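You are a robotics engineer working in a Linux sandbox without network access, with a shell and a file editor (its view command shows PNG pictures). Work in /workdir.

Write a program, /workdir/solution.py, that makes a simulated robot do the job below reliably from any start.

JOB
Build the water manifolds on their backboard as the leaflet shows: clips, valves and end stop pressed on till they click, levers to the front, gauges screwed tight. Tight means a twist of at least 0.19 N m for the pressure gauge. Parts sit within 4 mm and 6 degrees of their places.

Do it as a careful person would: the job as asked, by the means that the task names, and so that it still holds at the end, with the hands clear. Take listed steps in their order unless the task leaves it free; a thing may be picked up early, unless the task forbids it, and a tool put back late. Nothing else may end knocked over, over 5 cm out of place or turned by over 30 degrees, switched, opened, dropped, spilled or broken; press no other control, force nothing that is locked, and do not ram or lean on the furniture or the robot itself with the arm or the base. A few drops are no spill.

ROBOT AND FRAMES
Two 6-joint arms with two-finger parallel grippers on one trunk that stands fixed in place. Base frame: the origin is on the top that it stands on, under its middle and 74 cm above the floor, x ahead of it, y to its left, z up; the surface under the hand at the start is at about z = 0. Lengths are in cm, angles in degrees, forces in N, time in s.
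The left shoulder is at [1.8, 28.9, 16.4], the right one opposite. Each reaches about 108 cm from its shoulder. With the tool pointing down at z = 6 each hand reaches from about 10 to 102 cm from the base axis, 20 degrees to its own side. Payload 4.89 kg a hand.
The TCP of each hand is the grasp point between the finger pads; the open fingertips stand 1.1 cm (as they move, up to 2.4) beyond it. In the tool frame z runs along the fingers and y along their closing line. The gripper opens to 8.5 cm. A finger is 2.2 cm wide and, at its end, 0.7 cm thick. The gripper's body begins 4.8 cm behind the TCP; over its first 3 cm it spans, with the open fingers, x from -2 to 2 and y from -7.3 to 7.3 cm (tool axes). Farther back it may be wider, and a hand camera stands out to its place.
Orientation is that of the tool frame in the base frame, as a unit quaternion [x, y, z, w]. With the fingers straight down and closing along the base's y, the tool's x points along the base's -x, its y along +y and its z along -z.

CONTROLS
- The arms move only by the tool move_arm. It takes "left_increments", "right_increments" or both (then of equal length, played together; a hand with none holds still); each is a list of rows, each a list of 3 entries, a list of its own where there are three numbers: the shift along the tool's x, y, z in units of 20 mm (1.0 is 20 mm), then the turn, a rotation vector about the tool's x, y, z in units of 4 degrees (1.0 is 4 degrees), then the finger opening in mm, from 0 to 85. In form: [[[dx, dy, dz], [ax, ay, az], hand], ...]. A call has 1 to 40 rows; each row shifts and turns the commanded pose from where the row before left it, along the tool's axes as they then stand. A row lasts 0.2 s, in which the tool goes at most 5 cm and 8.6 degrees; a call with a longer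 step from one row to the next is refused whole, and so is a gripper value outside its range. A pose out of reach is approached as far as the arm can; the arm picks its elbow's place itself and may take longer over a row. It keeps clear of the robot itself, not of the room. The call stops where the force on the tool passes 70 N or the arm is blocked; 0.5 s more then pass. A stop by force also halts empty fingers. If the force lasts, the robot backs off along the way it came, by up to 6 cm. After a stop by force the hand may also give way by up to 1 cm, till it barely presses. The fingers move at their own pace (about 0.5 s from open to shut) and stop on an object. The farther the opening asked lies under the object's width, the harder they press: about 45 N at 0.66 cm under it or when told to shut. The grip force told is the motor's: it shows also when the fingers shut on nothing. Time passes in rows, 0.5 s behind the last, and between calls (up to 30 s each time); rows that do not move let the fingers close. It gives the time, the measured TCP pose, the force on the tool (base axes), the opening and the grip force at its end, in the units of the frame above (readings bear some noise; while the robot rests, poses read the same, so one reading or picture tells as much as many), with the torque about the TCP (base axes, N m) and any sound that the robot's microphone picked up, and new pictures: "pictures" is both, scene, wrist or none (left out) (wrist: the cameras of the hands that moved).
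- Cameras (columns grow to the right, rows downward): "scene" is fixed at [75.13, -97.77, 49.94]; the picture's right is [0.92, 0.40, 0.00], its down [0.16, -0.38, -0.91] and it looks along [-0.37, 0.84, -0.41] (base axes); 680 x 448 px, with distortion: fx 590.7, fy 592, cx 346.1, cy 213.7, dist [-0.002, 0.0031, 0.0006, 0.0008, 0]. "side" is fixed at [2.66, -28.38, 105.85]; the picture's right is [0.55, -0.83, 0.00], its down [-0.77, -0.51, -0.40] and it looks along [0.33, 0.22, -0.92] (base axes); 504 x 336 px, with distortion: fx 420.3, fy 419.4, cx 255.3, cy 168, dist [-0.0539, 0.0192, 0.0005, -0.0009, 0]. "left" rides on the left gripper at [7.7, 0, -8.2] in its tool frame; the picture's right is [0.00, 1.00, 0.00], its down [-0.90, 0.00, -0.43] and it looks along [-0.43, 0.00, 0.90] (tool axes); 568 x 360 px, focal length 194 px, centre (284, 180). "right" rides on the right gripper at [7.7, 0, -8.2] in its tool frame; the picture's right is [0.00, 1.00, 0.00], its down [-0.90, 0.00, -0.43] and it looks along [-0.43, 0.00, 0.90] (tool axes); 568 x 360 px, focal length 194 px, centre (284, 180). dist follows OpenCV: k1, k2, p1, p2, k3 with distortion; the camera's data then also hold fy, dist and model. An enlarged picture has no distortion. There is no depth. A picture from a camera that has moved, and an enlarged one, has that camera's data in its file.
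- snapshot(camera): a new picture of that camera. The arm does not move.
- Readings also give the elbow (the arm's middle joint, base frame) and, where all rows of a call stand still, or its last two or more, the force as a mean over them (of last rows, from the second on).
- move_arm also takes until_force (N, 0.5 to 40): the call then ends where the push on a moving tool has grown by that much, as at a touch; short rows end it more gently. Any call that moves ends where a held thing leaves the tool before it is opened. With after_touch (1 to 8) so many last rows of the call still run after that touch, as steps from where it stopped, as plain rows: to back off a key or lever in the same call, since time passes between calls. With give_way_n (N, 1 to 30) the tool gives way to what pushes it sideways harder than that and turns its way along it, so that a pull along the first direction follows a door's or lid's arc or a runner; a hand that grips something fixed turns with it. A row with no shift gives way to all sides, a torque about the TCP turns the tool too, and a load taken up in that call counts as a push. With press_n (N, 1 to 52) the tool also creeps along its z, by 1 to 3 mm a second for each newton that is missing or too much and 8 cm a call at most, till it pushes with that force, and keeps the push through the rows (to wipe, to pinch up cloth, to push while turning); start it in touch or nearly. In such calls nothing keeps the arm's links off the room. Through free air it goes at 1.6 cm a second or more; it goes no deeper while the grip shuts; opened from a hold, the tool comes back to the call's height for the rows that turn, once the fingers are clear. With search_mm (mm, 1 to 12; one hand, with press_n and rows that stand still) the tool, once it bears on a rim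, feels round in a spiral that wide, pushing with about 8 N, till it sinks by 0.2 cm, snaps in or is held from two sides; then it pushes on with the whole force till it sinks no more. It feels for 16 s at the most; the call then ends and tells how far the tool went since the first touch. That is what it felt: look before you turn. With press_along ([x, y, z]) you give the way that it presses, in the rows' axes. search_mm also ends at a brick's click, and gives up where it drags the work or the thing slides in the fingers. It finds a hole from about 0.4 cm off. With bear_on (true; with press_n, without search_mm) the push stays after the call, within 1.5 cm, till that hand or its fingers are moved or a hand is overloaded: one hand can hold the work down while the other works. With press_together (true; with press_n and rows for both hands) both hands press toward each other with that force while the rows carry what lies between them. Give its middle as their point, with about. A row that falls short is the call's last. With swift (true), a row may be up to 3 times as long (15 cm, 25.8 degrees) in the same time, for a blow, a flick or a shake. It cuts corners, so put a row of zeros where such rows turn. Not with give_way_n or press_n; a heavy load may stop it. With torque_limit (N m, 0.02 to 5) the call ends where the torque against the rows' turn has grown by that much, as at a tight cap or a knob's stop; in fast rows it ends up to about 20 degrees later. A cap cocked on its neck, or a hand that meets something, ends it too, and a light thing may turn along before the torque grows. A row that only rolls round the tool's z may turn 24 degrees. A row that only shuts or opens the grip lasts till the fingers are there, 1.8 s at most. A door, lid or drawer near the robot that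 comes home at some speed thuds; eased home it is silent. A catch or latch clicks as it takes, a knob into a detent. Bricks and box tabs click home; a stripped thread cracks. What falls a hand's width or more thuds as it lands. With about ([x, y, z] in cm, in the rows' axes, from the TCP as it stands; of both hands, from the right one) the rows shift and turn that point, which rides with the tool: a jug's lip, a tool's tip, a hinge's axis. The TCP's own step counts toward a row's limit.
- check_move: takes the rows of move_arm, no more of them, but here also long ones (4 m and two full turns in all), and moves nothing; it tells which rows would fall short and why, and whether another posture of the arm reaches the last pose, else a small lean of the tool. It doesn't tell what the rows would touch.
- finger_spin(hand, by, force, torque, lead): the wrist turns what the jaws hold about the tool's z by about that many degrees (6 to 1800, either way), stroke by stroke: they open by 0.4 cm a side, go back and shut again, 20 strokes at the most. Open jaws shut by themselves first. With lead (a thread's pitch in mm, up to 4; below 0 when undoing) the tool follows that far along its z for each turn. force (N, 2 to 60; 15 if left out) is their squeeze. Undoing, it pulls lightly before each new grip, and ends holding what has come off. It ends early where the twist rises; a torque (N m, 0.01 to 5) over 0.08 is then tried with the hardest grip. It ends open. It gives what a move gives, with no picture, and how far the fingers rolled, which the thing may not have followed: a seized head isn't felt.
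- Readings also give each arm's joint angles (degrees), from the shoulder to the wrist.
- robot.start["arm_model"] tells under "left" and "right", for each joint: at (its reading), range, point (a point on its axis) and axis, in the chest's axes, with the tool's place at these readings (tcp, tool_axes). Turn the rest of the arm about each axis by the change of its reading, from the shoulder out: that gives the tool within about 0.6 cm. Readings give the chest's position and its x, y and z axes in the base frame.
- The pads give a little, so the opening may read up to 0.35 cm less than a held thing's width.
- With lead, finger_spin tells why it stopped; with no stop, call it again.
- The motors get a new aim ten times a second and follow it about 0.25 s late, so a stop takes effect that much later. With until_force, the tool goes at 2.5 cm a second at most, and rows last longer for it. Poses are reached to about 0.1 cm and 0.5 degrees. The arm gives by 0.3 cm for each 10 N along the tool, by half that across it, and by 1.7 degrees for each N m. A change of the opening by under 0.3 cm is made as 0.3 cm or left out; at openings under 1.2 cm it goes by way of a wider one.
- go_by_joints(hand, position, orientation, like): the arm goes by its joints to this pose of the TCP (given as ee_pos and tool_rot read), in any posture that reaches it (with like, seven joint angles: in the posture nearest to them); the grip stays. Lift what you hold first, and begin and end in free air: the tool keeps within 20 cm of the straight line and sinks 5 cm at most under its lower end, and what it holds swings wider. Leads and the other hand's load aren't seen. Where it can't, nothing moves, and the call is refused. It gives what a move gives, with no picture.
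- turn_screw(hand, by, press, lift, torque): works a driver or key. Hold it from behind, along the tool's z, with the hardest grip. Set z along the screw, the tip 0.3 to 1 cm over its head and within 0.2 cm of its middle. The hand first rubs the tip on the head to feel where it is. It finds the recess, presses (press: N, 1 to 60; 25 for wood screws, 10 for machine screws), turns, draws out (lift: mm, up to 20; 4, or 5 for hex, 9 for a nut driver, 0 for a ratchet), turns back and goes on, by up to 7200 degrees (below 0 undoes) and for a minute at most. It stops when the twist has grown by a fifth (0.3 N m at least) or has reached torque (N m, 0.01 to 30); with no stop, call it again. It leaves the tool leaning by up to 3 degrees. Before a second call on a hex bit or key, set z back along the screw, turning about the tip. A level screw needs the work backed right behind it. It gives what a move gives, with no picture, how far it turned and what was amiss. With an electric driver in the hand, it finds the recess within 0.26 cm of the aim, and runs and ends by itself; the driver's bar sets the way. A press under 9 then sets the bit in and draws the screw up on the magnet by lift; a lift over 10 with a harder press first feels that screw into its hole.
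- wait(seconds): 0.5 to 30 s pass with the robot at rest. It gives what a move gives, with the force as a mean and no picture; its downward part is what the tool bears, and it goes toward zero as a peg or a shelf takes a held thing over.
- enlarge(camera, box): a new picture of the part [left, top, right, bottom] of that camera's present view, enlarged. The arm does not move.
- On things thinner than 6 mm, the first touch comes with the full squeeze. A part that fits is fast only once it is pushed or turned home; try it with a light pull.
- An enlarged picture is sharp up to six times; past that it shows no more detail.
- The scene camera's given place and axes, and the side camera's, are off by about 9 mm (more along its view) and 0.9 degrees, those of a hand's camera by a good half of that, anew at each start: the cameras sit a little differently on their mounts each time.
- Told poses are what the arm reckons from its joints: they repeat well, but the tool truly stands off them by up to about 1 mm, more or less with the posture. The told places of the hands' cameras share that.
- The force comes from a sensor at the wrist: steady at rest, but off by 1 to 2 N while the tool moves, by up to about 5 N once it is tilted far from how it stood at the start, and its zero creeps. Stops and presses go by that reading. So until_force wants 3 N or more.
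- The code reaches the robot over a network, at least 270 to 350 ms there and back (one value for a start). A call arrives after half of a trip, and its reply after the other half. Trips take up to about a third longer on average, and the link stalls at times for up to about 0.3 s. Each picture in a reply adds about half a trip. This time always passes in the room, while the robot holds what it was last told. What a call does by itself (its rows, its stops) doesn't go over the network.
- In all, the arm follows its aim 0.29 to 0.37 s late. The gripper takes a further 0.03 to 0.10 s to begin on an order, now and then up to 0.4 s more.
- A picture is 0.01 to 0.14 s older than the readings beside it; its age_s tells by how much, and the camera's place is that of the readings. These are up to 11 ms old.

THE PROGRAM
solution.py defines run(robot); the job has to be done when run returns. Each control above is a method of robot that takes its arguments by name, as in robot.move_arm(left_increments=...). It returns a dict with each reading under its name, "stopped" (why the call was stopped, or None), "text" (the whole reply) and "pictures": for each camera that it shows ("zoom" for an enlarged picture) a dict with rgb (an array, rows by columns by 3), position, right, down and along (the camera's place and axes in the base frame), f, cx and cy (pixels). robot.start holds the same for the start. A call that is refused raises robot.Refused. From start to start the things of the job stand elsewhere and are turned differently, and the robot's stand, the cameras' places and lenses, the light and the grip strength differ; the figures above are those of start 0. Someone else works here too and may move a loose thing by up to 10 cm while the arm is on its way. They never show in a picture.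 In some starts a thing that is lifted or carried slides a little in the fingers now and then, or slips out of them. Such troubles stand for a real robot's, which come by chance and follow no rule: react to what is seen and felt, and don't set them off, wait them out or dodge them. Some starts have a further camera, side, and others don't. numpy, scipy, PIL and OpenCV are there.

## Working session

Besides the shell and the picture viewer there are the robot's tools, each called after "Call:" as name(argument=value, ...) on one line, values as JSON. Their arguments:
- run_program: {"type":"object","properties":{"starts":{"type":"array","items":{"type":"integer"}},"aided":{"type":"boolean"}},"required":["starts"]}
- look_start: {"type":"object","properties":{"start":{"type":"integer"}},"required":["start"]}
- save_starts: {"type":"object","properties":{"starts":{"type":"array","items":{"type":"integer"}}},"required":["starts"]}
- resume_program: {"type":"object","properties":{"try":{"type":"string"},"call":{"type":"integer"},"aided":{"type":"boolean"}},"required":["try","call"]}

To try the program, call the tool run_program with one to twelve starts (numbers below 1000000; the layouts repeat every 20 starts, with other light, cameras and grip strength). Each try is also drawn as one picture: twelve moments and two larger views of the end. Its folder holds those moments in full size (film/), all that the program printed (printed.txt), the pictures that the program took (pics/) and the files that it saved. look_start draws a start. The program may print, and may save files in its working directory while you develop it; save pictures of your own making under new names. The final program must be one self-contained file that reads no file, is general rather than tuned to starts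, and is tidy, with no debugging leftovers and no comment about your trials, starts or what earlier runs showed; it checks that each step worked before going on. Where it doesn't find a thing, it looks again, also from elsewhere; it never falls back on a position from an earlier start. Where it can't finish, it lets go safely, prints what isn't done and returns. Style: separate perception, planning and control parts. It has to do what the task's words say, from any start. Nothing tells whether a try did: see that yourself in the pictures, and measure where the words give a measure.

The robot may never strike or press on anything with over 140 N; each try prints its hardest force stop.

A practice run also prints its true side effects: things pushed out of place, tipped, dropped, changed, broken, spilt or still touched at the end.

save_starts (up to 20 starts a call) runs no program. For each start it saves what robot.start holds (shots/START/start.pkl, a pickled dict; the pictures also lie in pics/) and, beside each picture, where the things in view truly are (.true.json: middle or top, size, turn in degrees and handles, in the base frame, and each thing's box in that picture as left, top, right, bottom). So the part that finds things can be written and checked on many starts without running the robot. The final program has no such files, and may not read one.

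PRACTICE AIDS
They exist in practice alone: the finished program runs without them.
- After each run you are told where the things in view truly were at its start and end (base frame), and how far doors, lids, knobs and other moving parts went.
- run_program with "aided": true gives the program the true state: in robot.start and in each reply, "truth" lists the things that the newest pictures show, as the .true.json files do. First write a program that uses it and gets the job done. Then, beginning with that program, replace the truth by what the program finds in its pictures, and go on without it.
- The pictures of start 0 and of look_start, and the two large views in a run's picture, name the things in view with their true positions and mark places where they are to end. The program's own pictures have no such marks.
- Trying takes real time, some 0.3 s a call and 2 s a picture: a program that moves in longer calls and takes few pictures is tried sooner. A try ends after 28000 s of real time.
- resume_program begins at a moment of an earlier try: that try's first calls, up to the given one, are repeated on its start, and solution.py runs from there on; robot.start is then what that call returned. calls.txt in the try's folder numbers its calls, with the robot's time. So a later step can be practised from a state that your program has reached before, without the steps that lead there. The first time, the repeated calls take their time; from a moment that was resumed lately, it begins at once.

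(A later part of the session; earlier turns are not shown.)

Call:
run_program(starts=[200,201,202,203,204,205,206,207,208,209])

```text
start 200: the program ran to its end; ended at 1423 s after 642 calls; force stops 0; side effects: none; picture: runs/038_start200/film.png
truly, at the start (base frame, cm): hot manifold middle [28.6, -19.3, 2.8], turned -53.0 degrees; cold manifold middle [17.7, -24.8, 2.8], turned -41.0 degrees; saddle clip middle [49.2, -29.8, 1.1], turned -53.0 degrees; saddle clip middle [67.3, -24.0, 1.1], turned -29.0 degrees; ball valve middle [14.1, 11.2, 6.0], turned -24.0 degrees; ball valve middle [22.0, 14.3, 6.0], turned -24.0 degrees; ball valve middle [18.9, 22.2, 6.0], turned -24.0 degrees; ball valve middle [19.6, 8.8, 6.0], turned -24.0 degrees; ball valve middle [24.4, 19.8, 6.0], turned -24.0 degrees; end stop middle [16.7, 17.1, 3.3], turned -24.0 degrees; pressure gauge middle [52.0, -44.4, 2.1], turned -71.0 degrees; pressure gauge middle [74.7, -37.7, 2.1], turned -164.0 degrees; manifold leaflet middle [56.1, 2.2, 13.3], turned -47.0 degrees; valve block middle [19.4, 15.9, 1.4], turned -24.0 degrees
truly, at the end (base frame, cm): hot manifold middle [40.8, -7.2, 5.7], turned -45.0 degrees; cold manifold middle [34.8, -13.2, 5.7], turned -45.0 degrees; saddle clip middle [29.0, -1.4, 7.1], turned -45.0 degrees; saddle clip middle [48.1, -20.5, 7.1], turned -45.0 degrees; ball valve middle [32.5, -11.5, 10.7], turned -45.0 degrees; ball valve middle [28.9, -8.0, 10.7], turned -45.0 degrees; ball valve middle [36.0, -15.1, 10.7], turned -45.0 degrees; ball valve middle [35.0, -2.0, 10.7], turned -45.0 degrees; ball valve middle [38.5, -5.6, 10.7], turned -45.0 degrees; end stop middle [42.4, -8.8, 8.0], turned 19.0 degrees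; pressure gauge middle [47.5, -14.0, 8.6], turned -13.0 degrees; pressure gauge middle [41.4, -19.9, 8.6], turned -150.0 degrees; manifold leaflet middle [56.1, 2.2, 13.3], turned -47.0 degrees; valve block middle [19.4, 15.9, 1.4], turned -24.0 degrees
all steps done and checked | setbacks 0
cpu 159s views 127

start 201: the program ran to its end; ended at 1325 s after 623 calls; force stops 0; side effects: none; picture: runs/038_start201/film.png
truly, at the start (base frame, cm): hot manifold middle [29.9, -19.7, 2.8], turned -53.0 degrees; cold manifold middle [18.1, -25.5, 2.8], turned -50.0 degrees; saddle clip middle [55.3, -32.1, 1.1], turned -50.0 degrees; saddle clip middle [63.7, -35.9, 1.1], turned -52.0 degrees; ball valve middle [7.5, 7.3, 6.0], turned -43.0 degrees; ball valve middle [16.0, 7.6, 6.0], turned -43.0 degrees; ball valve middle [15.7, 16.1, 6.0], turned -43.0 degrees; ball valve middle [11.9, 3.2, 6.0], turned -43.0 degrees; ball valve middle [20.1, 12.0, 6.0], turned -43.0 degrees; end stop middle [10.2, 13.1, 3.3], turned 53.0 degrees; pressure gauge middle [61.3, -49.9, 2.1], turned -179.0 degrees; pressure gauge middle [77.6, -26.8, 2.1], turned -48.0 degrees; manifold leaflet middle [57.1, 1.7, 13.3], turned -41.0 degrees; valve block middle [14.1, 10.0, 1.4], turned -43.0 degrees
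truly, at the end (base frame, cm): hot manifold middle [40.6, -7.1, 5.7], turned -45.0 degrees; cold manifold middle [34.7, -13.1, 5.7], turned -45.0 degrees; saddle clip middle [29.0, -1.4, 7.1], turned -45.0 degrees; saddle clip middle [48.1, -20.5, 7.1], turned -45.0 degrees; ball valve middle [32.4, -11.5, 10.8], turned -43.0 degrees; ball valve middle [28.9, -7.9, 10.7], turned -45.0 degrees; ball valve middle [35.9, -15.0, 10.7], turned -45.0 degrees; ball valve middle [38.3, -5.4, 10.7], turned -45.0 degrees; ball valve middle [34.7, -1.9, 10.7], turned -45.0 degrees; end stop middle [42.1, -8.6, 8.0], turned 119.0 degrees; pressure gauge middle [41.4, -19.9, 8.6], turned -179.0 degrees; pressure gauge middle [47.3, -13.8, 8.6], turned -24.0 degrees; manifold leaflet middle [57.1, 1.7, 13.3], turned -41.0 degrees; valve block middle [14.1, 10.0, 1.4], turned -43.0 degrees
all steps done and checked | setbacks 1
cpu 145s views 121

start 202: the program ran to its end; ended at 2448 s after 1275 calls; force stops 0; side effects: none; picture: runs/038_start202/film.png
truly, at the start (base frame, cm): hot manifold middle [28.7, 19.8, 2.8], turned -133.0 degrees; cold manifold middle [20.6, 26.5, 2.8], turned -146.0 degrees; saddle clip middle [20.4, -8.8, 1.1], turned -126.0 degrees; saddle clip middle [26.4, -7.0, 1.1], turned -138.0 degrees; ball valve middle [55.7, 46.7, 6.0], turned -164.0 degrees; ball valve middle [51.6, 39.2, 6.0], turned -164.0 degrees; ball valve middle [59.1, 35.1, 6.0], turned -164.0 degrees; ball valve middle [47.5, 44.7, 2.9], turned 173.0 degrees; ball valve middle [53.3, 33.5, 6.0], turned -164.0 degrees; end stop middle [57.5, 40.5, 3.3], turned -164.0 degrees; pressure gauge middle [-0.8, -10.9, 2.1], turned -168.0 degrees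; pressure gauge middle [6.2, -14.9, 2.1], turned -135.0 degrees; manifold leaflet middle [56.6, 2.2, 13.3], turned -134.0 degrees; valve block middle [54.6, 39.6, 1.4], turned -164.0 degrees
truly, at the end (base frame, cm): hot manifold middle [42.4, 8.7, 5.7], turned -135.0 degrees; cold manifold middle [36.5, 14.9, 5.7], turned -135.0 degrees; saddle clip middle [29.0, 1.4, 7.1], turned 45.0 degrees; saddle clip middle [48.1, 20.5, 7.1], turned -135.0 degrees; ball valve middle [38.3, 17.1, 10.8], turned -135.0 degrees; ball valve middle [41.7, 20.7, 10.7], turned -136.0 degrees; ball valve middle [30.1, 36.4, 1.1], turned -75.0 degrees; ball valve middle [44.1, 11.0, 10.7], turned -135.0 degrees; ball valve middle [47.6, 14.6, 10.7], turned -135.0 degrees; end stop middle [40.8, 7.2, 8.0], turned -112.0 degrees; pressure gauge middle [-0.8, -10.9, 2.1], turned -168.0 degrees; pressure gauge middle [6.2, -14.9, 2.1], turned -135.0 degrees; valve block middle [54.6, 39.6, 1.4], turned -164.0 degrees; manifold leaflet middle [56.6, 2.2, 13.3], turned -134.0 degrees
not done: blue valve on outlet 3, gauge on the hot manifold, | setbacks 4
cpu 565s views 240

start 203: the program ran to its end; ended at 1333 s after 621 calls; force stops 1, the hardest at 70 N; side effects: none; picture: runs/038_start203/film.png
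truly, at the start (base frame, cm): hot manifold middle [27.5, -0.9, 2.8], turned -83.0 degrees; cold manifold middle [16.1, 13.3, 2.8], turned -96.0 degrees; saddle clip middle [33.4, -22.7, 1.1], turned -88.0 degrees; saddle clip middle [37.0, -30.4, 1.1], turned -105.0 degrees; ball valve middle [29.2, 37.7, 6.0], turned -60.0 degrees; ball valve middle [35.0, 37.7, 2.9], turned 103.0 degrees; ball valve middle [39.6, 43.6, 6.0], turned -60.0 degrees; ball valve middle [32.1, 32.5, 6.0], turned -60.0 degrees; ball valve middle [42.6, 38.4, 6.0], turned -60.0 degrees; end stop middle [34.8, 40.9, 3.3], turned -60.0 degrees; pressure gauge middle [24.1, -31.3, 2.1], turned -75.0 degrees; pressure gauge middle [31.0, -38.7, 2.1], turned -58.0 degrees; manifold leaflet middle [60.1, -4.1, 13.3], turned -98.0 degrees; valve block middle [36.3, 38.3, 1.4], turned -60.0 degrees
truly, at the end (base frame, cm): hot manifold middle [43.7, 6.4, 5.7], turned -90.0 degrees; cold manifold middle [35.3, 6.1, 5.7], turned -90.0 degrees; saddle clip middle [39.5, 18.5, 7.3], turned -90.0 degrees; saddle clip middle [39.5, -8.5, 7.3], turned -90.0 degrees; ball valve middle [34.8, 13.9, 10.7], turned -92.0 degrees; ball valve middle [34.8, 3.9, 10.7], turned -90.0 degrees; ball valve middle [34.8, 8.9, 10.7], turned -90.0 degrees; ball valve middle [43.3, 14.1, 10.7], turned -90.0 degrees; ball valve middle [43.3, 9.1, 10.7], turned -90.0 degrees; end stop middle [43.8, 4.2, 8.0], turned 177.0 degrees; pressure gauge middle [43.8, -3.1, 8.6], turned -49.0 degrees; pressure gauge middle [35.2, -3.4, 8.6], turned 24.0 degrees; manifold leaflet middle [60.1, -4.1, 13.3], turned -98.0 degrees
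all steps done and checked | setbacks 0
cpu 140s views 117

start 204: the program ran to its end; ended at 1196 s after 575 calls; force stops 0; side effects: none; picture: runs/038_start204/film.png
truly, at the start (base frame, cm): hot manifold middle [29.2, -16.4, 2.8], turned -45.0 degrees; cold manifold middle [17.2, -17.0, 2.8], turned -45.0 degrees; saddle clip middle [45.4, -34.0, 1.1], turned -70.0 degrees; saddle clip middle [59.0, -34.3, 1.1], turned -63.0 degrees; ball valve middle [10.9, 11.8, 6.0], turned -51.0 degrees; ball valve middle [19.4, 10.9, 6.0], turned -51.0 degrees; ball valve middle [20.2, 19.4, 6.0], turned -51.0 degrees; ball valve middle [14.8, 7.1, 6.0], turned -51.0 degrees; ball valve middle [24.0, 14.8, 6.0], turned -51.0 degrees; end stop middle [15.9, 15.9, 3.3], turned -51.0 degrees; pressure gauge middle [48.5, -43.4, 2.1], turned -15.0 degrees; pressure gauge middle [64.0, -48.1, 2.1], turned 33.0 degrees; manifold leaflet middle [54.0, 2.2, 13.3], turned -49.0 degrees; valve block middle [17.8, 13.5, 1.4], turned -51.0 degrees
truly, at the end (base frame, cm): hot manifold middle [40.7, -7.1, 5.7], turned -45.0 degrees; cold manifold middle [34.7, -13.1, 5.7], turned -45.0 degrees; saddle clip middle [29.0, -1.4, 7.1], turned -45.0 degrees; saddle clip middle [48.1, -20.5, 7.1], turned -45.0 degrees; ball valve middle [32.4, -11.4, 10.7], turned -42.0 degrees; ball valve middle [28.8, -7.9, 10.7], turned -44.0 degrees; ball valve middle [35.9, -15.0, 10.7], turned -44.0 degrees; ball valve middle [38.4, -5.5, 10.7], turned -43.0 degrees; ball valve middle [34.9, -1.9, 10.7], turned -45.0 degrees; end stop middle [42.3, -8.7, 8.0], turned -92.0 degrees; pressure gauge middle [47.4, -13.9, 8.6], turned 30.0 degrees; pressure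 gauge middle [41.4, -19.8, 8.6], turned 67.0 degrees; manifold leaflet middle [54.0, 2.2, 13.3], turned -49.0 degrees; valve block middle [17.8, 13.5, 1.4], turned -51.0 degrees
all steps done and checked | setbacks 0
cpu 112s views 110

start 205: the program ran to its end; ended at 1791 s after 909 calls; force stops 0; side effects: none; picture: runs/038_start205/film.png
truly, at the start (base frame, cm): hot manifold middle [23.8, -17.4, 2.8], turned -47.0 degrees; cold manifold middle [15.3, -21.2, 2.8], turned -39.0 degrees; saddle clip middle [50.5, -32.3, 1.1], turned -19.0 degrees; saddle clip middle [63.7, -37.0, 1.1], turned -17.0 degrees; ball valve middle [8.1, 16.4, 6.0], turned -73.0 degrees; ball valve middle [15.5, 12.4, 6.0], turned -73.0 degrees; ball valve middle [19.6, 19.8, 6.0], turned -73.0 degrees; ball valve middle [9.8, 10.6, 6.0], turned -73.0 degrees; ball valve middle [21.3, 14.1, 6.0], turned -73.0 degrees; end stop middle [14.3, 18.2, 3.3], turned -73.0 degrees; pressure gauge middle [50.8, -43.4, 2.1], turned -39.0 degrees; pressure gauge middle [71.0, -28.7, 2.1], turned -54.0 degrees; manifold leaflet middle [52.9, 6.7, 13.3], turned -43.0 degrees; valve block middle [15.1, 15.4, 1.4], turned -73.0 degrees
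truly, at the end (base frame, cm): hot manifold middle [40.8, -7.2, 5.7], turned -45.0 degrees; cold manifold middle [34.8, -13.2, 5.7], turned -45.0 degrees; saddle clip middle [29.0, -1.4, 7.1], turned -45.0 degrees; saddle clip middle [48.1, -20.5, 7.1], turned -45.0 degrees; ball valve middle [36.0, -15.1, 10.7], turned -45.0 degrees; ball valve middle [29.0, -8.0, 10.7], turned -45.0 degrees; ball valve middle [32.5, -11.6, 10.7], turned -45.0 degrees; ball valve middle [38.5, -5.5, 10.7], turned -45.0 degrees; ball valve middle [35.0, -2.0, 10.7], turned -44.0 degrees; end stop middle [42.3, -8.7, 8.0], turned -86.0 degrees; pressure gauge middle [41.5, -20.0, 8.6], turned 165.0 degrees; pressure gauge middle [47.4, -13.9, 8.6], turned 3.0 degrees; manifold leaflet middle [52.9, 6.7, 13.3], turned -43.0 degrees; valve block middle [15.1, 15.4, 1.4], turned -73.0 degrees
all steps done and checked | setbacks 12
cpu 234s views 181

start 206: the program ran to its end; ended at 1572 s after 701 calls; force stops 0; side effects: none; picture: runs/038_start206/film.png
truly, at the start (base frame, cm): hot manifold middle [32.8, -20.5, 2.8], turned -45.0 degrees; cold manifold middle [23.7, -31.2, 2.8], turned -37.0 degrees; saddle clip middle [52.5, -33.9, 1.1], turned -50.0 degrees; saddle clip middle [58.3, -41.4, 1.1], turned -55.0 degrees; ball valve middle [8.3, 8.7, 6.0], turned -69.0 degrees; ball valve middle [16.1, 5.3, 6.0], turned -69.0 degrees; ball valve middle [19.5, 13.0, 6.0], turned -69.0 degrees; ball valve middle [10.5, 3.1, 6.0], turned -69.0 degrees; ball valve middle [21.6, 7.4, 6.0], turned -69.0 degrees; end stop middle [14.3, 11.0, 3.3], turned -69.0 degrees; pressure gauge middle [44.4, -43.4, 2.1], turned -32.0 degrees; pressure gauge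 middle [68.8, -27.9, 2.1], turned -53.0 degrees; manifold leaflet middle [55.6, 0.1, 13.3], turned -49.0 degrees; valve block middle [15.4, 8.2, 1.4], turned -69.0 degrees
truly, at the end (base frame, cm): hot manifold middle [40.8, -7.2, 5.7], turned -45.0 degrees; cold manifold middle [34.6, -13.1, 5.7], turned -45.0 degrees; saddle clip middle [29.0, -1.4, 7.1], turned -45.0 degrees; saddle clip middle [48.1, -20.5, 7.1], turned -45.0 degrees; ball valve middle [35.9, -15.0, 10.7], turned -46.0 degrees; ball valve middle [28.8, -7.9, 10.7], turned -46.0 degrees; ball valve middle [32.4, -11.4, 10.7], turned -45.0 degrees; ball valve middle [38.5, -5.5, 10.7], turned -43.0 degrees; ball valve middle [34.9, -2.0, 10.7], turned -45.0 degrees; end stop middle [42.3, -8.7, 8.0], turned 13.0 degrees; pressure gauge middle [41.3, -19.8, 8.6], turned 24.0 degrees; pressure gauge middle [47.5, -13.9, 8.6], turned -16.0 degrees; manifold leaflet middle [55.6, 0.1, 13.3], turned -49.0 degrees; valve block middle [15.4, 8.2, 1.4], turned -69.0 degrees
all steps done and checked | setbacks 3
cpu 248s views 138

start 207: the program ran to its end; ended at 1445 s after 664 calls; force stops 0; side effects: none; picture: runs/038_start207/film.png
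truly, at the start (base frame, cm): hot manifold middle [26.8, 4.6, 2.8], turned -86.0 degrees; cold manifold middle [14.3, 4.9, 2.8], turned -83.0 degrees; saddle clip middle [29.5, -16.9, 1.1], turned -84.0 degrees; saddle clip middle [36.2, -30.4, 1.1], turned -108.0 degrees; ball valve middle [25.5, 40.8, 6.0], turned -98.0 degrees; ball valve middle [30.6, 34.0, 6.0], turned -98.0 degrees; ball valve middle [37.4, 39.1, 6.0], turned -98.0 degrees; ball valve middle [24.7, 34.9, 6.0], turned -98.0 degrees; ball valve middle [36.5, 33.2, 6.0], turned -98.0 degrees; end stop middle [31.9, 39.9, 3.3], turned -98.0 degrees; pressure gauge middle [24.7, -27.1, 2.1], turned -80.0 degrees; pressure gauge middle [55.1, -30.6, 2.1], turned -80.0 degrees; manifold leaflet middle [61.4, 0.5, 13.3], turned -94.0 degrees; valve block middle [31.5, 36.9, 1.4], turned -98.0 degrees
truly, at the end (base frame, cm): hot manifold middle [43.7, 6.0, 5.7], turned -90.0 degrees; cold manifold middle [35.2, 6.3, 5.7], turned -90.0 degrees; saddle clip middle [39.5, 18.5, 7.3], turned -90.0 degrees; saddle clip middle [39.5, -8.5, 7.3], turned -90.0 degrees; ball valve middle [34.6, 4.2, 10.7], turned -91.0 degrees; ball valve middle [34.8, 14.1, 10.7], turned -89.0 degrees; ball valve middle [34.8, 9.1, 10.7], turned -90.0 degrees; ball valve middle [43.3, 8.8, 10.7], turned -91.0 degrees; ball valve middle [43.2, 13.8, 10.7], turned -90.0 degrees; end stop middle [43.7, 3.8, 8.0], turned 158.0 degrees; pressure gauge middle [35.2, -3.2, 8.6], turned -20.0 degrees; pressure gauge middle [43.7, -3.5, 8.6], turned -85.0 degrees; manifold leaflet middle [61.4, 0.5, 13.3], turned -94.0 degrees
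all steps done and checked | setbacks 0
cpu 161s views 128

start 208: the program ran to its end; ended at 1393 s after 630 calls; force stops 0; side effects: none; picture: runs/038_start208/film.png
truly, at the start (base frame, cm): hot manifold middle [29.8, -20.2, 2.8], turned -48.0 degrees; cold manifold middle [15.0, -20.9, 2.8], turned 140.0 degrees; saddle clip middle [52.1, -32.8, 1.1], turned -50.0 degrees; saddle clip middle [59.1, -34.2, 1.1], turned -31.0 degrees; ball valve middle [8.6, 10.0, 6.0], turned -41.0 degrees; ball valve middle [17.1, 10.6, 6.0], turned -41.0 degrees; ball valve middle [16.0, 16.8, 2.9], turned 54.0 degrees; ball valve middle [13.1, 6.1, 6.0], turned -41.0 degrees; ball valve middle [21.0, 15.1, 6.0], turned -41.0 degrees; end stop middle [12.9, 14.9, 3.3], turned -41.0 degrees; pressure gauge middle [51.3, -43.9, 2.1], turned -29.0 degrees; pressure gauge middle [74.0, -32.0, 2.1], turned -25.0 degrees; manifold leaflet middle [62.0, -4.3, 13.3], turned -41.0 degrees; valve block middle [15.1, 12.9, 1.4], turned -41.0 degrees
truly, at the end (base frame, cm): hot manifold middle [40.7, -7.1, 5.7], turned -45.0 degrees; cold manifold middle [34.6, -13.1, 5.7], turned -45.0 degrees; saddle clip middle [29.0, -1.4, 7.1], turned -45.0 degrees; saddle clip middle [48.1, -20.5, 7.1], turned -45.0 degrees; ball valve middle [32.3, -11.4, 10.7], turned -45.0 degrees; ball valve middle [28.7, -7.9, 10.7], turned -46.0 degrees; ball valve middle [35.8, -15.0, 10.7], turned -45.0 degrees; ball valve middle [38.4, -5.4, 10.7], turned -46.0 degrees; ball valve middle [34.9, -1.9, 10.7], turned -46.0 degrees; end stop middle [42.2, -8.7, 8.0], turned 50.0 degrees; pressure gauge middle [47.4, -13.8, 8.6], turned 15.0 degrees; pressure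 gauge middle [41.3, -19.8, 8.6], turned 1.0 degrees; manifold leaflet middle [62.0, -4.3, 13.3], turned -41.0 degrees; valve block middle [15.1, 12.9, 1.4], turned -41.0 degrees
all steps done and checked | setbacks 0
cpu 143s views 117

start 209: the program ran to its end; ended at 1274 s after 631 calls; force stops 0; side effects: none; picture: runs/038_start209/film.png
truly, at the start (base frame, cm): hot manifold middle [27.5, 11.2, 2.8], turned -90.0 degrees; cold manifold middle [19.1, -1.6, 2.8], turned -100.0 degrees; saddle clip middle [38.5, -18.6, 1.1], turned -120.0 degrees; saddle clip middle [34.6, -30.2, 1.1], turned -82.0 degrees; ball valve middle [32.7, 43.3, 6.0], turned -85.0 degrees; ball valve middle [39.2, 37.9, 6.0], turned -85.0 degrees; ball valve middle [44.7, 44.4, 6.0], turned -85.0 degrees; ball valve middle [33.2, 37.3, 6.0], turned -85.0 degrees; ball valve middle [45.2, 38.4, 6.0], turned -85.0 degrees; end stop middle [39.1, 43.9, 3.3], turned -85.0 degrees; pressure gauge middle [21.0, -26.0, 2.1], turned 83.0 degrees; pressure gauge middle [51.6, -31.9, 2.1], turned -166.0 degrees; manifold leaflet middle [62.2, -2.0, 13.3], turned -92.0 degrees; valve block middle [39.4, 40.9, 1.4], turned -85.0 degrees
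truly, at the end (base frame, cm): hot manifold middle [43.7, 6.3, 5.7], turned -90.0 degrees; cold manifold middle [35.3, 6.3, 5.7], turned -90.0 degrees; saddle clip middle [39.5, 18.5, 7.1], turned -90.0 degrees; saddle clip middle [39.5, -8.5, 7.1], turned -90.0 degrees; ball valve middle [34.8, 9.1, 10.7], turned -90.0 degrees; ball valve middle [34.8, 14.1, 10.7], turned -90.0 degrees; ball valve middle [34.8, 4.1, 10.7], turned -89.0 degrees; ball valve middle [43.3, 9.1, 10.7], turned -90.0 degrees; ball valve middle [43.3, 14.1, 10.7], turned -90.0 degrees; end stop middle [43.7, 4.1, 8.0], turned 175.0 degrees; pressure gauge middle [35.2, -3.2, 8.6], turned 113.0 degrees; pressure gauge middle [43.7, -3.2, 8.6], turned -129.0 degrees; manifold leaflet middle [62.2, -2.0, 13.3], turned -92.0 degrees; valve block middle [39.4, 40.9, 1.4], turned -85.0 degrees
all steps done and checked | setbacks 1
cpu 152s views 114
```

```bash
cd /workdir
for r in 203 207; do echo == $r; awk '/attempt left clip/{f=1} /attempt red valve on outlet 1/{f=0} f' runs/038_start$r/trace.txt | cut -c1-210; done; grep -n "70\b.*N\|force" runs/038_start203/trace.txt | grep -v until_force | cut -c1-250
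```

```text
== 203
[182 327s] == attempt left clip
[185 334s]    park left [42. 42. 42.] ok
[194 343s]  scan right v41 [ 33. -23.   1.] 34 loose 10
[194 343s]  inspect clip c=[ 33.43 -22.76   1.11] yaw=91.7 lean=0.0 s=0.87 []
[201 356s]    move_a r {'until_force': 7} p [33.3, -22.81, 3.46] F [-0.8, -0.7, -0.1] Mz 0.03 w 2.73   
[203 357s]   held v43 d [ 0.05 -0.01 -0.04] rot [ 0.  0. -0.] s 0.93  nominal [ 33.42 -22.79   1.1 ] 91.7 []
[203 357s]  picked v43 right w 1.27/1.35 open 2.8 cost 0.3 hdg -178 tilt 0 []
[208 367s]   held v44 d [-0.2  -0.01  0.02] rot [-0.   0.9  0. ] s 0.73  nominal [39.6  18.5  11.59] 89.5 []
[209 369s]  carried; tool [39.33 18.46  9.51]
[210 375s]    move_a r {'until_force': 6} p [39.33, 18.44, 10.67] F [0.9, -0.5, 0.2] Mz 0.03 w 1.27 stopped in row 26 (rig  
[211 378s]    move_a r {'press_n': 20, 'search_mm': 4} p [39.43, 18.45, 9.52] F [-0.9, -1.0, 3.2] Mz 0.07 w 1.27 stopped in row 8 (right hand): it sank and bears again, or is held from two sides; the commanded 
[222 391s]  seat v46 [0.02 0.06 0.   0.03] 0.91 [] ideal [39.6  18.46  7.1 ]
[222 391s] == attempt right clip
[231 402s]  scan right v48 [ 37. -30.   1.] 34 loose 9
[231 402s]  inspect clip c=[ 37.03 -30.42   1.11] yaw=-105.2 lean=0.0 s=0.88 []
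[238 416s]    move_a r {'until_force': 7} p [36.86, -30.36, 3.4] F [-0.2, -0.5, 0.0] Mz 0.03 w 2.81   
[240 418s]   held v50 d [ 0.01 -0.01 -0.02] rot [ 0.  -0.1  0.1] s 0.95  nominal [ 37.02 -30.36   1.11] -105.3 []
[240 418s]  picked v50 right w 1.27/1.35 open 2.8 cost 0.3 hdg 165 tilt 0 []
[245 425s]   held v51 d [ 0.02 -0.01 -0.03] rot [ 0.  -0.1  0.1] s 0.79  nominal [39.61 -8.59 11.63] -90.0 []
[245 425s]  carried; tool [39.5  -8.54  9.39]
[246 433s]    move_a r {'until_force': 6} p [39.37, -8.58, 9.57] F [-0.5, 0.7, 0.9] Mz 0.03 w 1.27 stopped in row 32 (rig  
[247 436s]    move_a r {'press_n': 22} p [39.36, -8.56, 9.46] F [-7.6, -2.0, 20.8] Mz 0.01 w 1.27  snap 
[259 449s]  seat v53 [0.02 0.1  0.   0.1 ] 0.94 [] ideal [39.55 -8.54  7.1 ]
== 207
[174 321s] == attempt left clip
[177 329s]    park left [42. 42. 42.] ok
[186 339s]  scan right v39 [ 30. -17.   1.] 34 loose 8
[186 339s]  inspect clip c=[ 29.46 -16.8    1.1 ] yaw=-84.0 lean=0.0 s=0.86 []
[193 353s]    move_a r {'until_force': 7} p [29.33, -16.82, 3.47] F [-1.1, 0.0, 1.0] Mz 0.01 w 2.73   
[195 355s]   held v41 d [ 0.05  0.02 -0.06] rot [-0.  -0.3  0.2] s 0.95  nominal [ 29.44 -16.81   1.12] -84.0 []
[195 355s]  picked v41 right w 1.29/1.35 open 2.8 cost 0.3 hdg -174 tilt 0 []
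[200 364s]   held v42 d [0.01 0.02 0.04] rot [0.  1.2 0.1] s 0.77  nominal [39.42 18.54 11.59] -90.2 []
[201 366s]  carried; tool [39.31 18.53  9.55]
[202 374s]    move_a r {'until_force': 6} p [39.33, 18.52, 9.66] F [-1.4, -0.8, 2.0] Mz -0.01 w 1.29 stopped in row 32 (rig  
[203 376s]    move_a r {'press_n': 22} p [39.35, 18.54, 9.59] F [-7.4, -3.8, 21.2] Mz 0.07 w 1.29   
[204 379s]    move_a r {'press_n': 36} p [39.31, 18.52, 9.48] F [-10.3, -7.3, 37.0] Mz 0.03 w 1.29  snap 
[216 395s]  seat v44 [0.01 0.07 0.   0.09] 0.9 [] ideal [39.48 18.53  7.1 ]
[216 395s] == attempt right clip
[225 408s]  scan right v46 [ 36. -30.   1.] 34 loose 7
[225 408s]  inspect clip c=[ 36.28 -30.36   1.1 ] yaw=-107.9 lean=0.0 s=0.89 []
[232 422s]    move_a r {'until_force': 7} p [36.23, -30.37, 3.45] F [-1.0, -1.2, 0.1] Mz -0.02 w 2.73   
[234 424s]   held v48 d [ 0.07  0.02 -0.03] rot [-0.   0.1  0. ] s 0.97  nominal [ 36.23 -30.36   1.13] -107.9 []
[234 424s]  picked v48 right w 1.29/1.35 open 2.8 cost 0.3 hdg 162 tilt 0 []
[239 431s]   held v49 d [ 0.06  0.02 -0.04] rot [-0.   0.3  0.1] s 0.89  nominal [39.52 -8.52 11.63] -89.8 []
[239 431s]  carried; tool [39.56 -8.47  9.44]
[240 439s]    move_a r {'until_force': 6} p [39.51, -8.48, 9.59] F [-1.1, -0.4, 1.0] Mz -0.03 w 1.29 stopped in row 31 (rig  
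[241 442s]    move_a r {'press_n': 22} p [39.54, -8.48, 9.57] F [-6.6, -0.7, 21.1] Mz -0.03 w 1.29   
[242 444s]    move_a r {'press_n': 36} p [39.48, -8.46, 9.5] F [-10.3, -2.8, 34.1] Mz -0.03 w 1.29  snap 
[254 459s]  seat v51 [0.03 0.12 0.   0.16] 0.89 [] ideal [39.51 -8.47  7.1 ]
116:[404 699s]    move_a l {'press_n': 50} p [35.7, 14.04, 14.64] F [-1.3, 1.2, 0.1] Mz -0.04 w 1.51 stopped in row 3 (left hand): the force on the tool passed its limit at 70 N (the readings are from after the stop); the commanded snap 
165:[550 988s]    finger l {'by': 900, 'force': 25, 'torque': 0.3, 'lead': 1.8} p [44.0, -3.51, 11.95] F [-0.4, -1.6, 0.0] Mz -0.03 w 4.32 it has come off its thread and is still held pop, pop [('fingers rolled', 125.0)]
166:[551 1050s]    finger l {'by': 900, 'force': 25, 'torque': 0.3, 'lead': 1.8} p [44.03, -3.34, 11.76] F [0.0, 0.0, 0.0] Mz 0.0 w 6.37   [('fingers rolled', 800.0)]
167:[552 1101s]    finger l {'by': 900, 'force': 25, 'torque': 0.3, 'lead': 1.8} p [43.93, -3.4, 11.7] F [0.0, 0.3, -0.2] Mz 0.0 w 6.37 the twist at the wrist rose to the torque asked for  [('fingers rolled', 380.0)]
185:[598 1254s]    finger r {'by': 900, 'force': 25, 'torque': 0.3, 'lead': 1.8} p [35.16, -3.37, 12.03] F [-0.4, 0.1, -1.1] Mz 0.03 w 6.4   [('fingers rolled', 890.0)]
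186:[599 1302s]    finger r {'by': 900, 'force': 25, 'torque': 0.3, 'lead': 1.8} p [35.17, -3.43, 11.93] F [-0.5, -0.3, -1.3] Mz 0.02 w 6.45 the twist at the wrist rose to the torque asked for  [('fingers rolled', 361.0)]
```

```bash
cd /workdir; grep -n "PRINT\|DRAG\|put_down\|picked\|inspect\| scan " runs/038_start202/trace.txt | cut -c1-170 | sed -n '30,140p'
```

```text
107:[394 791s]  picked v77 left w 1.54/1.55 open 3.0 cost 0.4 hdg -93 tilt 0 []
116:[425 843s]  scan left v82 [58. 41.  3.] 26 loose 6
117:[425 843s]  inspect end stop c=[57.53 40.55  3.31] yaw=-6.4 lean=0.0 s=0.87 []
120:[434 861s]  picked v84 left w 2.50/2.50 open 3.9 cost 0.1 hdg 144 tilt 0 []
127:[462 905s]  scan left v89 [52. 39.  6.] 30 loose 5
128:[462 905s]  inspect blue valve c=[51.65 39.26  6.  ] yaw=-163.0 lean=0.0 s=0.85 []
131:[471 922s]  picked v91 left w 1.54/1.55 open 3.0 cost 0.2 hdg 107 tilt 0 []
138:[499 960s]  scan left v96 [59. 35.  6.] 30 loose 4
139:[499 960s]  inspect blue valve c=[59.09 35.22  6.  ] yaw=-163.0 lean=0.0 s=0.84 []
142:[508 978s]  picked v98 left w 1.54/1.55 open 3.0 cost 0.1 hdg 107 tilt 0 []
150:[530 1016s] PRINT blue valve on outlet 2: it sits 0.4 cm aside, 0.2 cm high and 0 degrees off
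152:[539 1028s]  scan left v103 [38. 17. 11.] 30 loose 4
153:[539 1028s]  inspect blue valve c=[38.37 16.99 10.86] yaw=-134.5 lean=0.0 s=0.72 []
156:[548 1048s]  picked v105 left w 1.54/1.55 open 3.0 cost 0.1 hdg 135 tilt 0 []
161:[555 1058s] PRINT blue valve on outlet 2: something is in the way
163:[558 1063s] PRINT blue valve on outlet 2: the blue valve slipped out of the fingers
166:[575 1084s]  scan left v110 [27. 28.  3.] 37 loose 4
167:[584 1107s]  scan left v112 [56. 47.  6.] 30 loose 4
168:[584 1107s]  inspect blue valve c=[55.71 46.73  6.  ] yaw=-163.4 lean=0.0 s=0.85 []
171:[593 1123s]  picked v114 left w 1.54/1.55 open 3.0 cost 0.2 hdg 107 tilt 0 []
180:[630 1178s]  scan left v121 [23. 30.  1.] 30 loose 3
181:[630 1178s]  inspect blue valve c=[22.83 29.9   1.09] yaw=-153.7 lean=90.0 s=0.74 []
184:[639 1208s]  picked v123 left w 3.49/3.38 open 4.8 cost 1.1 hdg 116 tilt 15 []
187:[644 1214s]  put_down blue valve c=[24.42 25.07  1.09] yaw=-105.0 lean=90.0 s=1.00 tilt 15
190:[657 1232s]  scan left v126 [24. 25.  1.] 30 loose 3
191:[657 1232s]  inspect blue valve c=[24.58 24.98  1.1 ] yaw=-105.5 lean=90.1 s=0.76 []
194:[666 1260s]  picked v128 left w 3.49/3.38 open 4.8 cost 0.8 hdg 165 tilt 0 []
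197:[671 1266s]  put_down blue valve c=[30.07 30.73  1.09] yaw=-75.1 lean=90.1 s=1.00 tilt 0
200:[683 1283s]  scan left v131 [30. 31.  1.] 30 loose 3
201:[683 1283s]  inspect blue valve c=[30.04 30.72  1.23] yaw=-70.6 lean=88.7 s=0.78 []
203:[694 1314s] PRINT blue valve on outlet 3: the fingers didn't shut on the blue valve
206:[712 1338s]  scan left v136 [30. 31.  1.] 30 loose 3
207:[712 1338s]  inspect blue valve c=[30.15 30.18  1.09] yaw=-91.8 lean=90.0 s=0.75 []
210:[721 1366s]  picked v138 left w 3.49/3.38 open 4.8 cost 0.8 hdg 178 tilt 0 []
213:[727 1373s]  put_down blue valve c=[30.07 36.39  1.09] yaw=-75.0 lean=90.0 s=1.00 tilt 1
216:[740 1392s]  scan left v141 [30. 36.  1.] 30 loose 3
217:[740 1392s]  inspect blue valve c=[29.8  36.42  1.09] yaw=-74.4 lean=90.0 s=0.78 []
220:[749 1420s]  picked v143 left w 3.49/3.38 open 4.8 cost 0.8 hdg -164 tilt 0 []
223:[754 1425s]  put_down blue valve c=[30.07 30.73  1.09] yaw=-75.0 lean=90.0 s=1.00 tilt 0
226:[767 1445s]  scan left v146 [30. 31.  1.] 30 loose 3
227:[767 1445s]  inspect blue valve c=[30.1  30.72  1.17] yaw=-75.5 lean=90.1 s=0.78 []
230:[776 1472s]  picked v148 left w 3.49/3.38 open 4.8 cost 0.8 hdg -165 tilt 0 []
233:[782 1479s]  put_down blue valve c=[30.07 36.39  1.1 ] yaw=-75.3 lean=90.1 s=1.00 tilt 1
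236:[795 1498s]  scan left v151 [30. 36.  1.] 30 loose 3
237:[795 1498s]  inspect blue valve c=[29.75 36.29  1.09] yaw=-74.6 lean=90.0 s=0.79 []
240:[803 1525s]  picked v153 left w 3.49/3.38 open 4.8 cost 0.8 hdg -165 tilt 0 []
243:[808 1530s]  put_down blue valve c=[30.07 30.73  1.09] yaw=-75.0 lean=90.0 s=1.00 tilt 0
246:[821 1550s]  scan left v156 [30. 31.  1.] 30 loose 3
247:[821 1550s]  inspect blue valve c=[30.04 30.74  1.09] yaw=-74.8 lean=90.0 s=0.79 []
250:[830 1579s]  picked v158 left w 3.49/3.38 open 4.8 cost 0.8 hdg -165 tilt 0 []
253:[835 1584s]  put_down blue valve c=[30.07 36.39  1.09] yaw=-75.0 lean=90.0 s=1.00 tilt 0
256:[848 1604s]  scan left v161 [30. 36.  1.] 30 loose 3
257:[848 1604s]  inspect blue valve c=[30.   36.43  1.16] yaw=-75.8 lean=90.1 s=0.77 []
260:[857 1634s]  picked v163 left w 3.49/3.38 open 4.8 cost 0.8 hdg -165 tilt 0 []
263:[863 1640s]  put_down blue valve c=[30.07 30.73  1.1 ] yaw=-75.3 lean=90.1 s=1.00 tilt 1
266:[876 1660s]  scan left v166 [30. 31.  1.] 30 loose 3
267:[876 1660s]  inspect blue valve c=[29.88 30.76  1.09] yaw=-74.7 lean=90.0 s=0.79 []
270:[885 1688s]  picked v168 left w 3.49/3.38 open 4.8 cost 0.8 hdg -165 tilt 0 []
273:[891 1694s]  put_down blue valve c=[30.07 36.39  1.09] yaw=-75.0 lean=90.0 s=1.00 tilt 1
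276:[904 1714s]  scan left v171 [30. 36.  1.] 30 loose 3
277:[904 1714s]  inspect blue valve c=[29.83 36.39  1.09] yaw=-75.1 lean=90.0 s=0.79 []
280:[913 1744s]  picked v173 left w 3.49/3.38 open 4.8 cost 0.8 hdg -165 tilt 0 []
283:[918 1749s]  put_down blue valve c=[30.07 30.73  1.09] yaw=-75.0 lean=90.0 s=1.00 tilt 0
286:[931 1769s]  scan left v176 [30. 31.  1.] 30 loose 3
287:[931 1769s]  inspect blue valve c=[30.06 30.74  1.07] yaw=-74.5 lean=89.9 s=0.79 []
290:[940 1796s]  picked v178 left w 3.49/3.38 open 4.8 cost 0.8 hdg -165 tilt 0 []
293:[944 1800s]  put_down blue valve c=[30.07 36.39  1.09] yaw=-74.6 lean=89.9 s=1.00 tilt 0
296:[957 1820s]  scan left v181 [30. 36.  1.] 30 loose 3
297:[957 1820s]  inspect blue valve c=[30.1  36.41  1.09] yaw=-74.3 lean=89.8 s=0.77 []
300:[966 1849s]  picked v183 left w 3.49/3.38 open 4.8 cost 0.8 hdg -165 tilt 0 []
303:[971 1854s]  put_down blue valve c=[35.72 36.39  1.11] yaw=-74.2 lean=89.8 s=1.00 tilt 0
306:[984 1874s]  scan left v186 [36. 36.  1.] 30 loose 3
307:[984 1874s]  inspect blue valve c=[35.64 36.38  1.11] yaw=-74.3 lean=89.7 s=0.79 []
310:[993 1904s]  picked v188 left w 3.49/3.38 open 4.8 cost 0.7 hdg -165 tilt 0 []
313:[999 1911s]  put_down blue valve c=[30.07 36.39  1.11] yaw=-74.1 lean=89.7 s=1.00 tilt 1
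316:[1012 1930s]  scan left v191 [30. 36.  1.] 30 loose 3
317:[1012 1930s]  inspect blue valve c=[29.85 36.48  1.09] yaw=-75.2 lean=90.0 s=0.78 []
320:[1021 1958s]  picked v193 left w 3.49/3.38 open 4.8 cost 0.8 hdg -165 tilt 0 []
323:[1026 1963s]  put_down blue valve c=[30.07 30.73  1.09] yaw=-75.0 lean=90.0 s=1.00 tilt 0
326:[1039 1983s]  scan left v196 [30. 31.  1.] 30 loose 3
327:[1039 1983s]  inspect blue valve c=[30.17 30.76  1.09] yaw=-75.3 lean=90.1 s=0.78 []
330:[1048 2009s]  picked v198 left w 3.49/3.37 open 4.8 cost 0.8 hdg -165 tilt 0 []
333:[1053 2014s]  put_down blue valve c=[30.07 36.39  1.1 ] yaw=-75.4 lean=90.1 s=1.00 tilt 0
336:[1066 2034s]  scan left v201 [30. 36.  1.] 30 loose 3
337:[1066 2034s]  inspect blue valve c=[29.93 36.35  1.09] yaw=-75.0 lean=90.0 s=0.78 []
340:[1074 2061s]  picked v203 left w 3.49/3.38 open 4.8 cost 0.8 hdg -165 tilt 0 []
343:[1079 2066s]  put_down blue valve c=[30.07 30.73  1.09] yaw=-75.0 lean=90.0 s=1.00 tilt 0
346:[1092 2086s]  scan left v206 [30. 31.  1.] 30 loose 3
347:[1092 2086s]  inspect blue valve c=[30.05 30.77  1.09] yaw=-75.4 lean=90.0 s=0.79 []
350:[1101 2113s]  picked v208 left w 3.49/3.38 open 4.8 cost 0.8 hdg -165 tilt 0 []
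353:[1107 2119s]  put_down blue valve c=[30.07 36.39  1.09] yaw=-75.0 lean=90.0 s=1.00 tilt 1
356:[1120 2139s]  scan left v211 [30. 36.  1.] 30 loose 3
357:[1120 2139s]  inspect blue valve c=[29.89 36.43  1.09] yaw=-75.0 lean=90.0 s=0.78 []
360:[1129 2168s]  picked v213 left w 3.49/3.38 open 4.8 cost 0.8 hdg -165 tilt 0 []
363:[1134 2173s]  put_down blue valve c=[30.07 30.73  1.09] yaw=-75.0 lean=90.0 s=1.00 tilt 0
366:[1147 2192s]  scan left v216 [30. 31.  1.] 30 loose 3
367:[1147 2192s]  inspect blue valve c=[30.11 30.74  1.1 ] yaw=-74.3 lean=89.8 s=0.79 []
370:[1156 2219s]  picked v218 left w 3.49/3.38 open 4.8 cost 0.8 hdg -165 tilt 0 []
373:[1161 2224s]  put_down blue valve c=[30.07 36.39  1.11] yaw=-74.2 lean=89.8 s=1.00 tilt 0
376:[1174 2245s]  scan left v221 [30. 36.  1.] 30 loose 3
377:[1174 2245s]  inspect blue valve c=[30.07 36.39  1.09] yaw=-74.9 lean=90.0 s=0.78 []
380:[1183 2273s]  picked v223 left w 3.49/3.38 open 4.8 cost 0.8 hdg -165 tilt 0 []
383:[1188 2278s]  put_down blue valve c=[35.72 36.39  1.09] yaw=-75.0 lean=90.0 s=1.00 tilt 0
386:[1201 2298s]  scan left v226 [36. 36.  1.] 30 loose 3
387:[1201 2298s]  inspect blue valve c=[35.62 36.41  1.09] yaw=-74.7 lean=90.0 s=0.78 []
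390:[1210 2327s]  picked v228 left w 3.49/3.38 open 4.8 cost 0.7 hdg -165 tilt 0 []
393:[1215 2332s]  put_down blue valve c=[30.07 36.39  1.09] yaw=-75.0 lean=90.0 s=1.00 tilt 0
396:[1228 2352s]  scan left v231 [30. 36.  1.] 30 loose 3
397:[1228 2352s]  inspect blue valve c=[30.03 36.39  1.09] yaw=-74.9 lean=90.0 s=0.80 []
400:[1237 2380s]  picked v233 left w 3.49/3.38 open 4.8 cost 0.8 hdg -165 tilt 0 []
403:[1243 2387s]  put_down blue valve c=[30.07 30.73  1.09] yaw=-75.0 lean=90.0 s=1.00 tilt 1
```

```bash
cd /workdir; grep -H "pop" runs/03[3-8]*/trace.txt | cut -c1-230; echo; sed -n 108,118p runs/038_start203/trace.txt | cut -c1-230; echo; sed -n 158,168p runs/038_start203/trace.txt | cut -c1-230; echo;  awk '/attempt gauge on the hot/{f=1} f' runs/038_start207/trace.txt | cut -c1-230 | head -50
```

```text
runs/038_start202/trace.txt:[550 1050s]    move_a l {} p [38.65, 16.66, 19.2] F [0.1, -0.9, -2.7] Mz -0.01 w 1.54  pop 
runs/038_start203/trace.txt:[550 988s]    finger l {'by': 900, 'force': 25, 'torque': 0.3, 'lead': 1.8} p [44.0, -3.51, 11.95] F [-0.4, -1.6, 0.0] Mz -0.03 w 4.32 it has come off its thread and is still held pop, pop [('fingers ro
runs/038_start207/trace.txt:[641 1316s]    finger r {'by': 900, 'force': 25, 'torque': 0.3, 'lead': 1.8} p [35.26, -3.0, 11.97] F [-0.1, -1.4, 1.3] Mz -0.01 w 4.23 it has come off its thread and is still held pop, pop [('fingers r

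[392 675s]    move_a l {'until_force': 7} p [29.65, 37.95, 10.44] F [-0.2, -0.4, 0.1] Mz 0.01 w 3.0   
[394 677s]   held v78 d [-0.03 -0.03  0.08] rot [ 0.1 -0.2  0.7] s 0.75  nominal [29.25 37.7   6.02] -59.8 []
[394 677s]  picked v78 left w 1.51/1.55 open 3.0 cost 0.4 hdg -150 tilt 0 []
[399 685s]   held v79 d [ 0.11 -0.03 -0.22] rot [-0.1 -1.1 -0.2] s 0.76  nominal [34.91 13.98 15.24] -90.0 []
[400 687s]  carried; tool [35.58 14.04 14.83]
[401 692s]    move_a l {'until_force': 6} p [35.54, 14.05, 16.36] F [0.1, -0.3, -2.6] Mz 0.02 w 1.51 stopped in row 22 (lef  
[402 695s]    move_a l {'press_n': 22} p [35.67, 14.04, 15.61] F [-2.8, 0.7, 20.4] Mz -0.01 w 1.51   
[403 697s]    move_a l {'press_n': 36} p [35.75, 14.04, 15.01] F [-1.6, 3.5, 31.8] Mz -0.01 w 1.51   
[404 699s]    move_a l {'press_n': 50} p [35.7, 14.04, 14.64] F [-1.3, 1.2, 0.1] Mz -0.04 w 1.51 stopped in row 3 (left hand): the force on the tool passed its limit at 70 N (the readings are from after the stop); the commanded sn
[415 711s]  seat v81 [0.22 0.06 0.   0.98] 0.66 [] ideal [34.9  14.04 10.71]
[415 711s] == attempt blue valve on outlet 2

[538 940s]  picked v104 left w 4.35/4.40 open 5.8 cost 3.2 hdg 114 tilt 0 []
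[543 950s]   held v105 d [-0.14 -0.01  0.05] rot [-0.1 -3.8 -1. ] s 0.71  nominal [43.76 -3.38 13.09] 29.9 []
[544 952s]  carried; tool [43.74 -3.25 11.7 ]
[546 959s]    move_a l {'until_force': 4} p [43.79, -3.2, 12.7] F [0.1, -0.4, 0.3] Mz 0.02 w 4.35 stopped in row 26 (lef  
[547 966s]    move_a l {'press_n': 10, 'search_mm': 3} p [43.95, -3.47, 12.07] F [-0.1, -1.1, 0.4] Mz 0.01 w 4.32 stopped in row 8 (left hand): it sank and bears again, or is held from two sides; the commanded pose is now the meas
[548 969s]    move_a l {'press_n': 5} p [43.93, -3.48, 11.93] F [-2.3, 2.8, 5.0] Mz 0.05 w 4.35   
[549 972s]    move_a l {'until_force': 14} p [43.92, -3.48, 11.93] F [-0.9, 1.6, -3.2] Mz -0.01 w 4.35 stopped in row 8 (left  
[550 988s]    finger l {'by': 900, 'force': 25, 'torque': 0.3, 'lead': 1.8} p [44.0, -3.51, 11.95] F [-0.4, -1.6, 0.0] Mz -0.03 w 4.32 it has come off its thread and is still held pop, pop [('fingers rolled', 125.0)]
[551 1050s]    finger l {'by': 900, 'force': 25, 'torque': 0.3, 'lead': 1.8} p [44.03, -3.34, 11.76] F [0.0, 0.0, 0.0] Mz 0.0 w 6.37   [('fingers rolled', 800.0)]
[552 1101s]    finger l {'by': 900, 'force': 25, 'torque': 0.3, 'lead': 1.8} p [43.93, -3.4, 11.7] F [0.0, 0.3, -0.2] Mz 0.0 w 6.37 the twist at the wrist rose to the torque asked for  [('fingers rolled', 380.0)]
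[562 1113s]  seat v107 [0.09 0.21 0.   0.  ] 0.87 [] ideal [43.81 -3.3   8.61]

[566 1050s] == attempt gauge on the hot manifold
[575 1062s]  scan right v113 [ 55. -31.   2.] 28 loose 2
[575 1062s]  inspect gauge c=[ 55.11 -30.48   2.12] yaw=-62.6 lean=0.0 s=0.93 []
[582 1076s]    move_a r {'until_force': 7} p [55.1, -30.47, 4.96] F [-0.8, -0.8, 1.6] Mz 0.0 w 5.84   
[584 1078s]   held v115 d [ 0.25  0.01 -0.3 ] rot [0.  3.5 0.3] s 0.75  nominal [ 55.14 -30.47   2.13] -63.8 []
[584 1078s]  picked v115 right w 4.41/4.40 open 5.8 cost 0.1 hdg 177 tilt 0 []
[589 1087s]   held v116 d [0.07 0.02 0.17] rot [-0.   1.5  0.8] s 0.60  nominal [43.79 -3.25 13.1 ] -29.9 []
[590 1089s]  carried; tool [43.71 -3.27 11.92]
[592 1096s]    move_a r {'until_force': 4} p [43.75, -3.22, 12.69] F [-0.9, -1.2, 1.2] Mz -0.02 w 4.41 stopped in row 28 (rig  
[593 1099s]    move_a r {'press_n': 5} p [43.75, -3.23, 12.36] F [-0.4, -1.3, 0.9] Mz -0.04 w 4.41   
[594 1102s]    move_a r {'until_force': 14} p [43.78, -3.21, 13.54] F [-0.4, -1.3, -0.2] Mz -0.03 w 4.41   
[596 1108s]    move_a r {'until_force': 4} p [43.74, -3.21, 12.17] F [-0.8, -1.1, 1.5] Mz -0.01 w 4.41 stopped in row 12 (rig  
[597 1115s]    move_a r {'press_n': 10, 'search_mm': 3} p [43.8, -3.43, 12.18] F [-0.5, 0.5, 1.8] Mz -0.02 w 4.41 stopped in row 8 (right hand): it sank and bears again, or is held from two sides; the commanded pose is now the mea
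[598 1118s]    move_a r {'press_n': 5} p [43.8, -3.44, 12.11] F [-3.7, -2.6, 4.4] Mz 0.01 w 4.41   
[599 1120s]    move_a r {'until_force': 14} p [43.8, -3.42, 12.12] F [-3.2, -3.3, -1.7] Mz -0.03 w 4.41 stopped in row 7 (righ  
[600 1187s]    finger r {'by': 900, 'force': 25, 'torque': 0.3, 'lead': 1.8} p [43.84, -3.43, 11.74] F [-1.0, -0.9, 1.6] Mz -0.05 w 6.44   [('fingers rolled', 890.0)]
[601 1237s]    finger r {'by': 900, 'force': 25, 'torque': 0.3, 'lead': 1.8} p [43.69, -3.44, 11.59] F [-1.1, -1.0, 1.3] Mz -0.02 w 6.44 the twist at the wrist rose to the torque asked for  [('fingers rolled', 410.0)]
[611 1249s]  seat v118 [0.2  0.17 0.   0.  ] 0.84 [] ideal [43.75 -3.24  8.61]
[611 1249s] == attempt gauge on the cold manifold
[620 1260s]  scan right v120 [ 25. -27.   2.] 28 loose 1
[620 1260s]  inspect gauge c=[ 24.68 -27.03   2.12] yaw=5.1 lean=0.0 s=0.95 []
[627 1273s]    move_a r {'until_force': 7} p [24.66, -27.08, 4.85] F [-0.8, -1.0, 1.5] Mz 0.0 w 5.84   
[629 1276s]   held v122 d [ 0.24  0.02 -0.29] rot [-0.1  3.4  2.7] s 0.85  nominal [ 24.7  -27.09   2.13] 1.3 []
[629 1276s]  picked v122 right w 4.30/4.40 open 5.8 cost 0.5 hdg -175 tilt 0 []
[634 1285s]   held v123 d [ 0.19  0.03 -0.24] rot [-0.2 -0.4  1.4] s 0.78  nominal [35.26 -3.26 13.19] 59.7 []
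[635 1286s]  carried; tool [35.33 -3.12 11.37]
[637 1294s]    move_a r {'until_force': 4} p [35.31, -3.12, 12.6] F [-1.4, -1.2, 2.0] Mz 0.0 w 4.3 stopped in row 25 (rig  
[638 1296s]    move_a r {'press_n': 10, 'search_mm': 3} p [35.33, -3.09, 12.07] F [-0.7, -0.8, 3.0] Mz -0.01 w 4.27 stopped in row 8 (right hand): it sank and bears again, or is held from two sides; the commanded pose is now the m
[639 1300s]    move_a r {'press_n': 5} p [35.32, -3.13, 11.97] F [-1.1, -2.3, 5.0] Mz 0.03 w 4.27   
[640 1302s]    move_a r {'until_force': 14} p [35.32, -3.12, 11.98] F [-0.7, -2.0, -1.5] Mz 0.0 w 4.27 stopped in row 8 (righ  
[641 1316s]    finger r {'by': 900, 'force': 25, 'torque': 0.3, 'lead': 1.8} p [35.26, -3.0, 11.97] F [-0.1, -1.4, 1.3] Mz -0.01 w 4.23 it has come off its thread and is still held pop, pop [('fingers rolled', 60.0)]
[642 1376s]    finger r {'by': 900, 'force': 25, 'torque': 0.3, 'lead': 1.8} p [35.18, -3.01, 11.76] F [-1.0, -1.3, 1.2] Mz 0.03 w 6.37   [('fingers rolled', 900.0)]
[643 1414s]    finger r {'by': 900, 'force': 25, 'torque': 0.3, 'lead': 1.8} p [35.2, -2.96, 11.77] F [-0.5, -1.7, 2.3] Mz -0.05 w 6.26 the twist at the wrist rose to the torque asked for  [('fingers rolled', 302.0)]
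[653 1426s]  seat v125 [0.12 0.18 0.   0.  ] 0.83 [] ideal [35.25 -3.24  8.61]
[660 1441s]    park right [ 42. -42.  42.] ok
[664 1444s] REVIEW v127 []
[664 1444s] PRINT all steps done and checked
```

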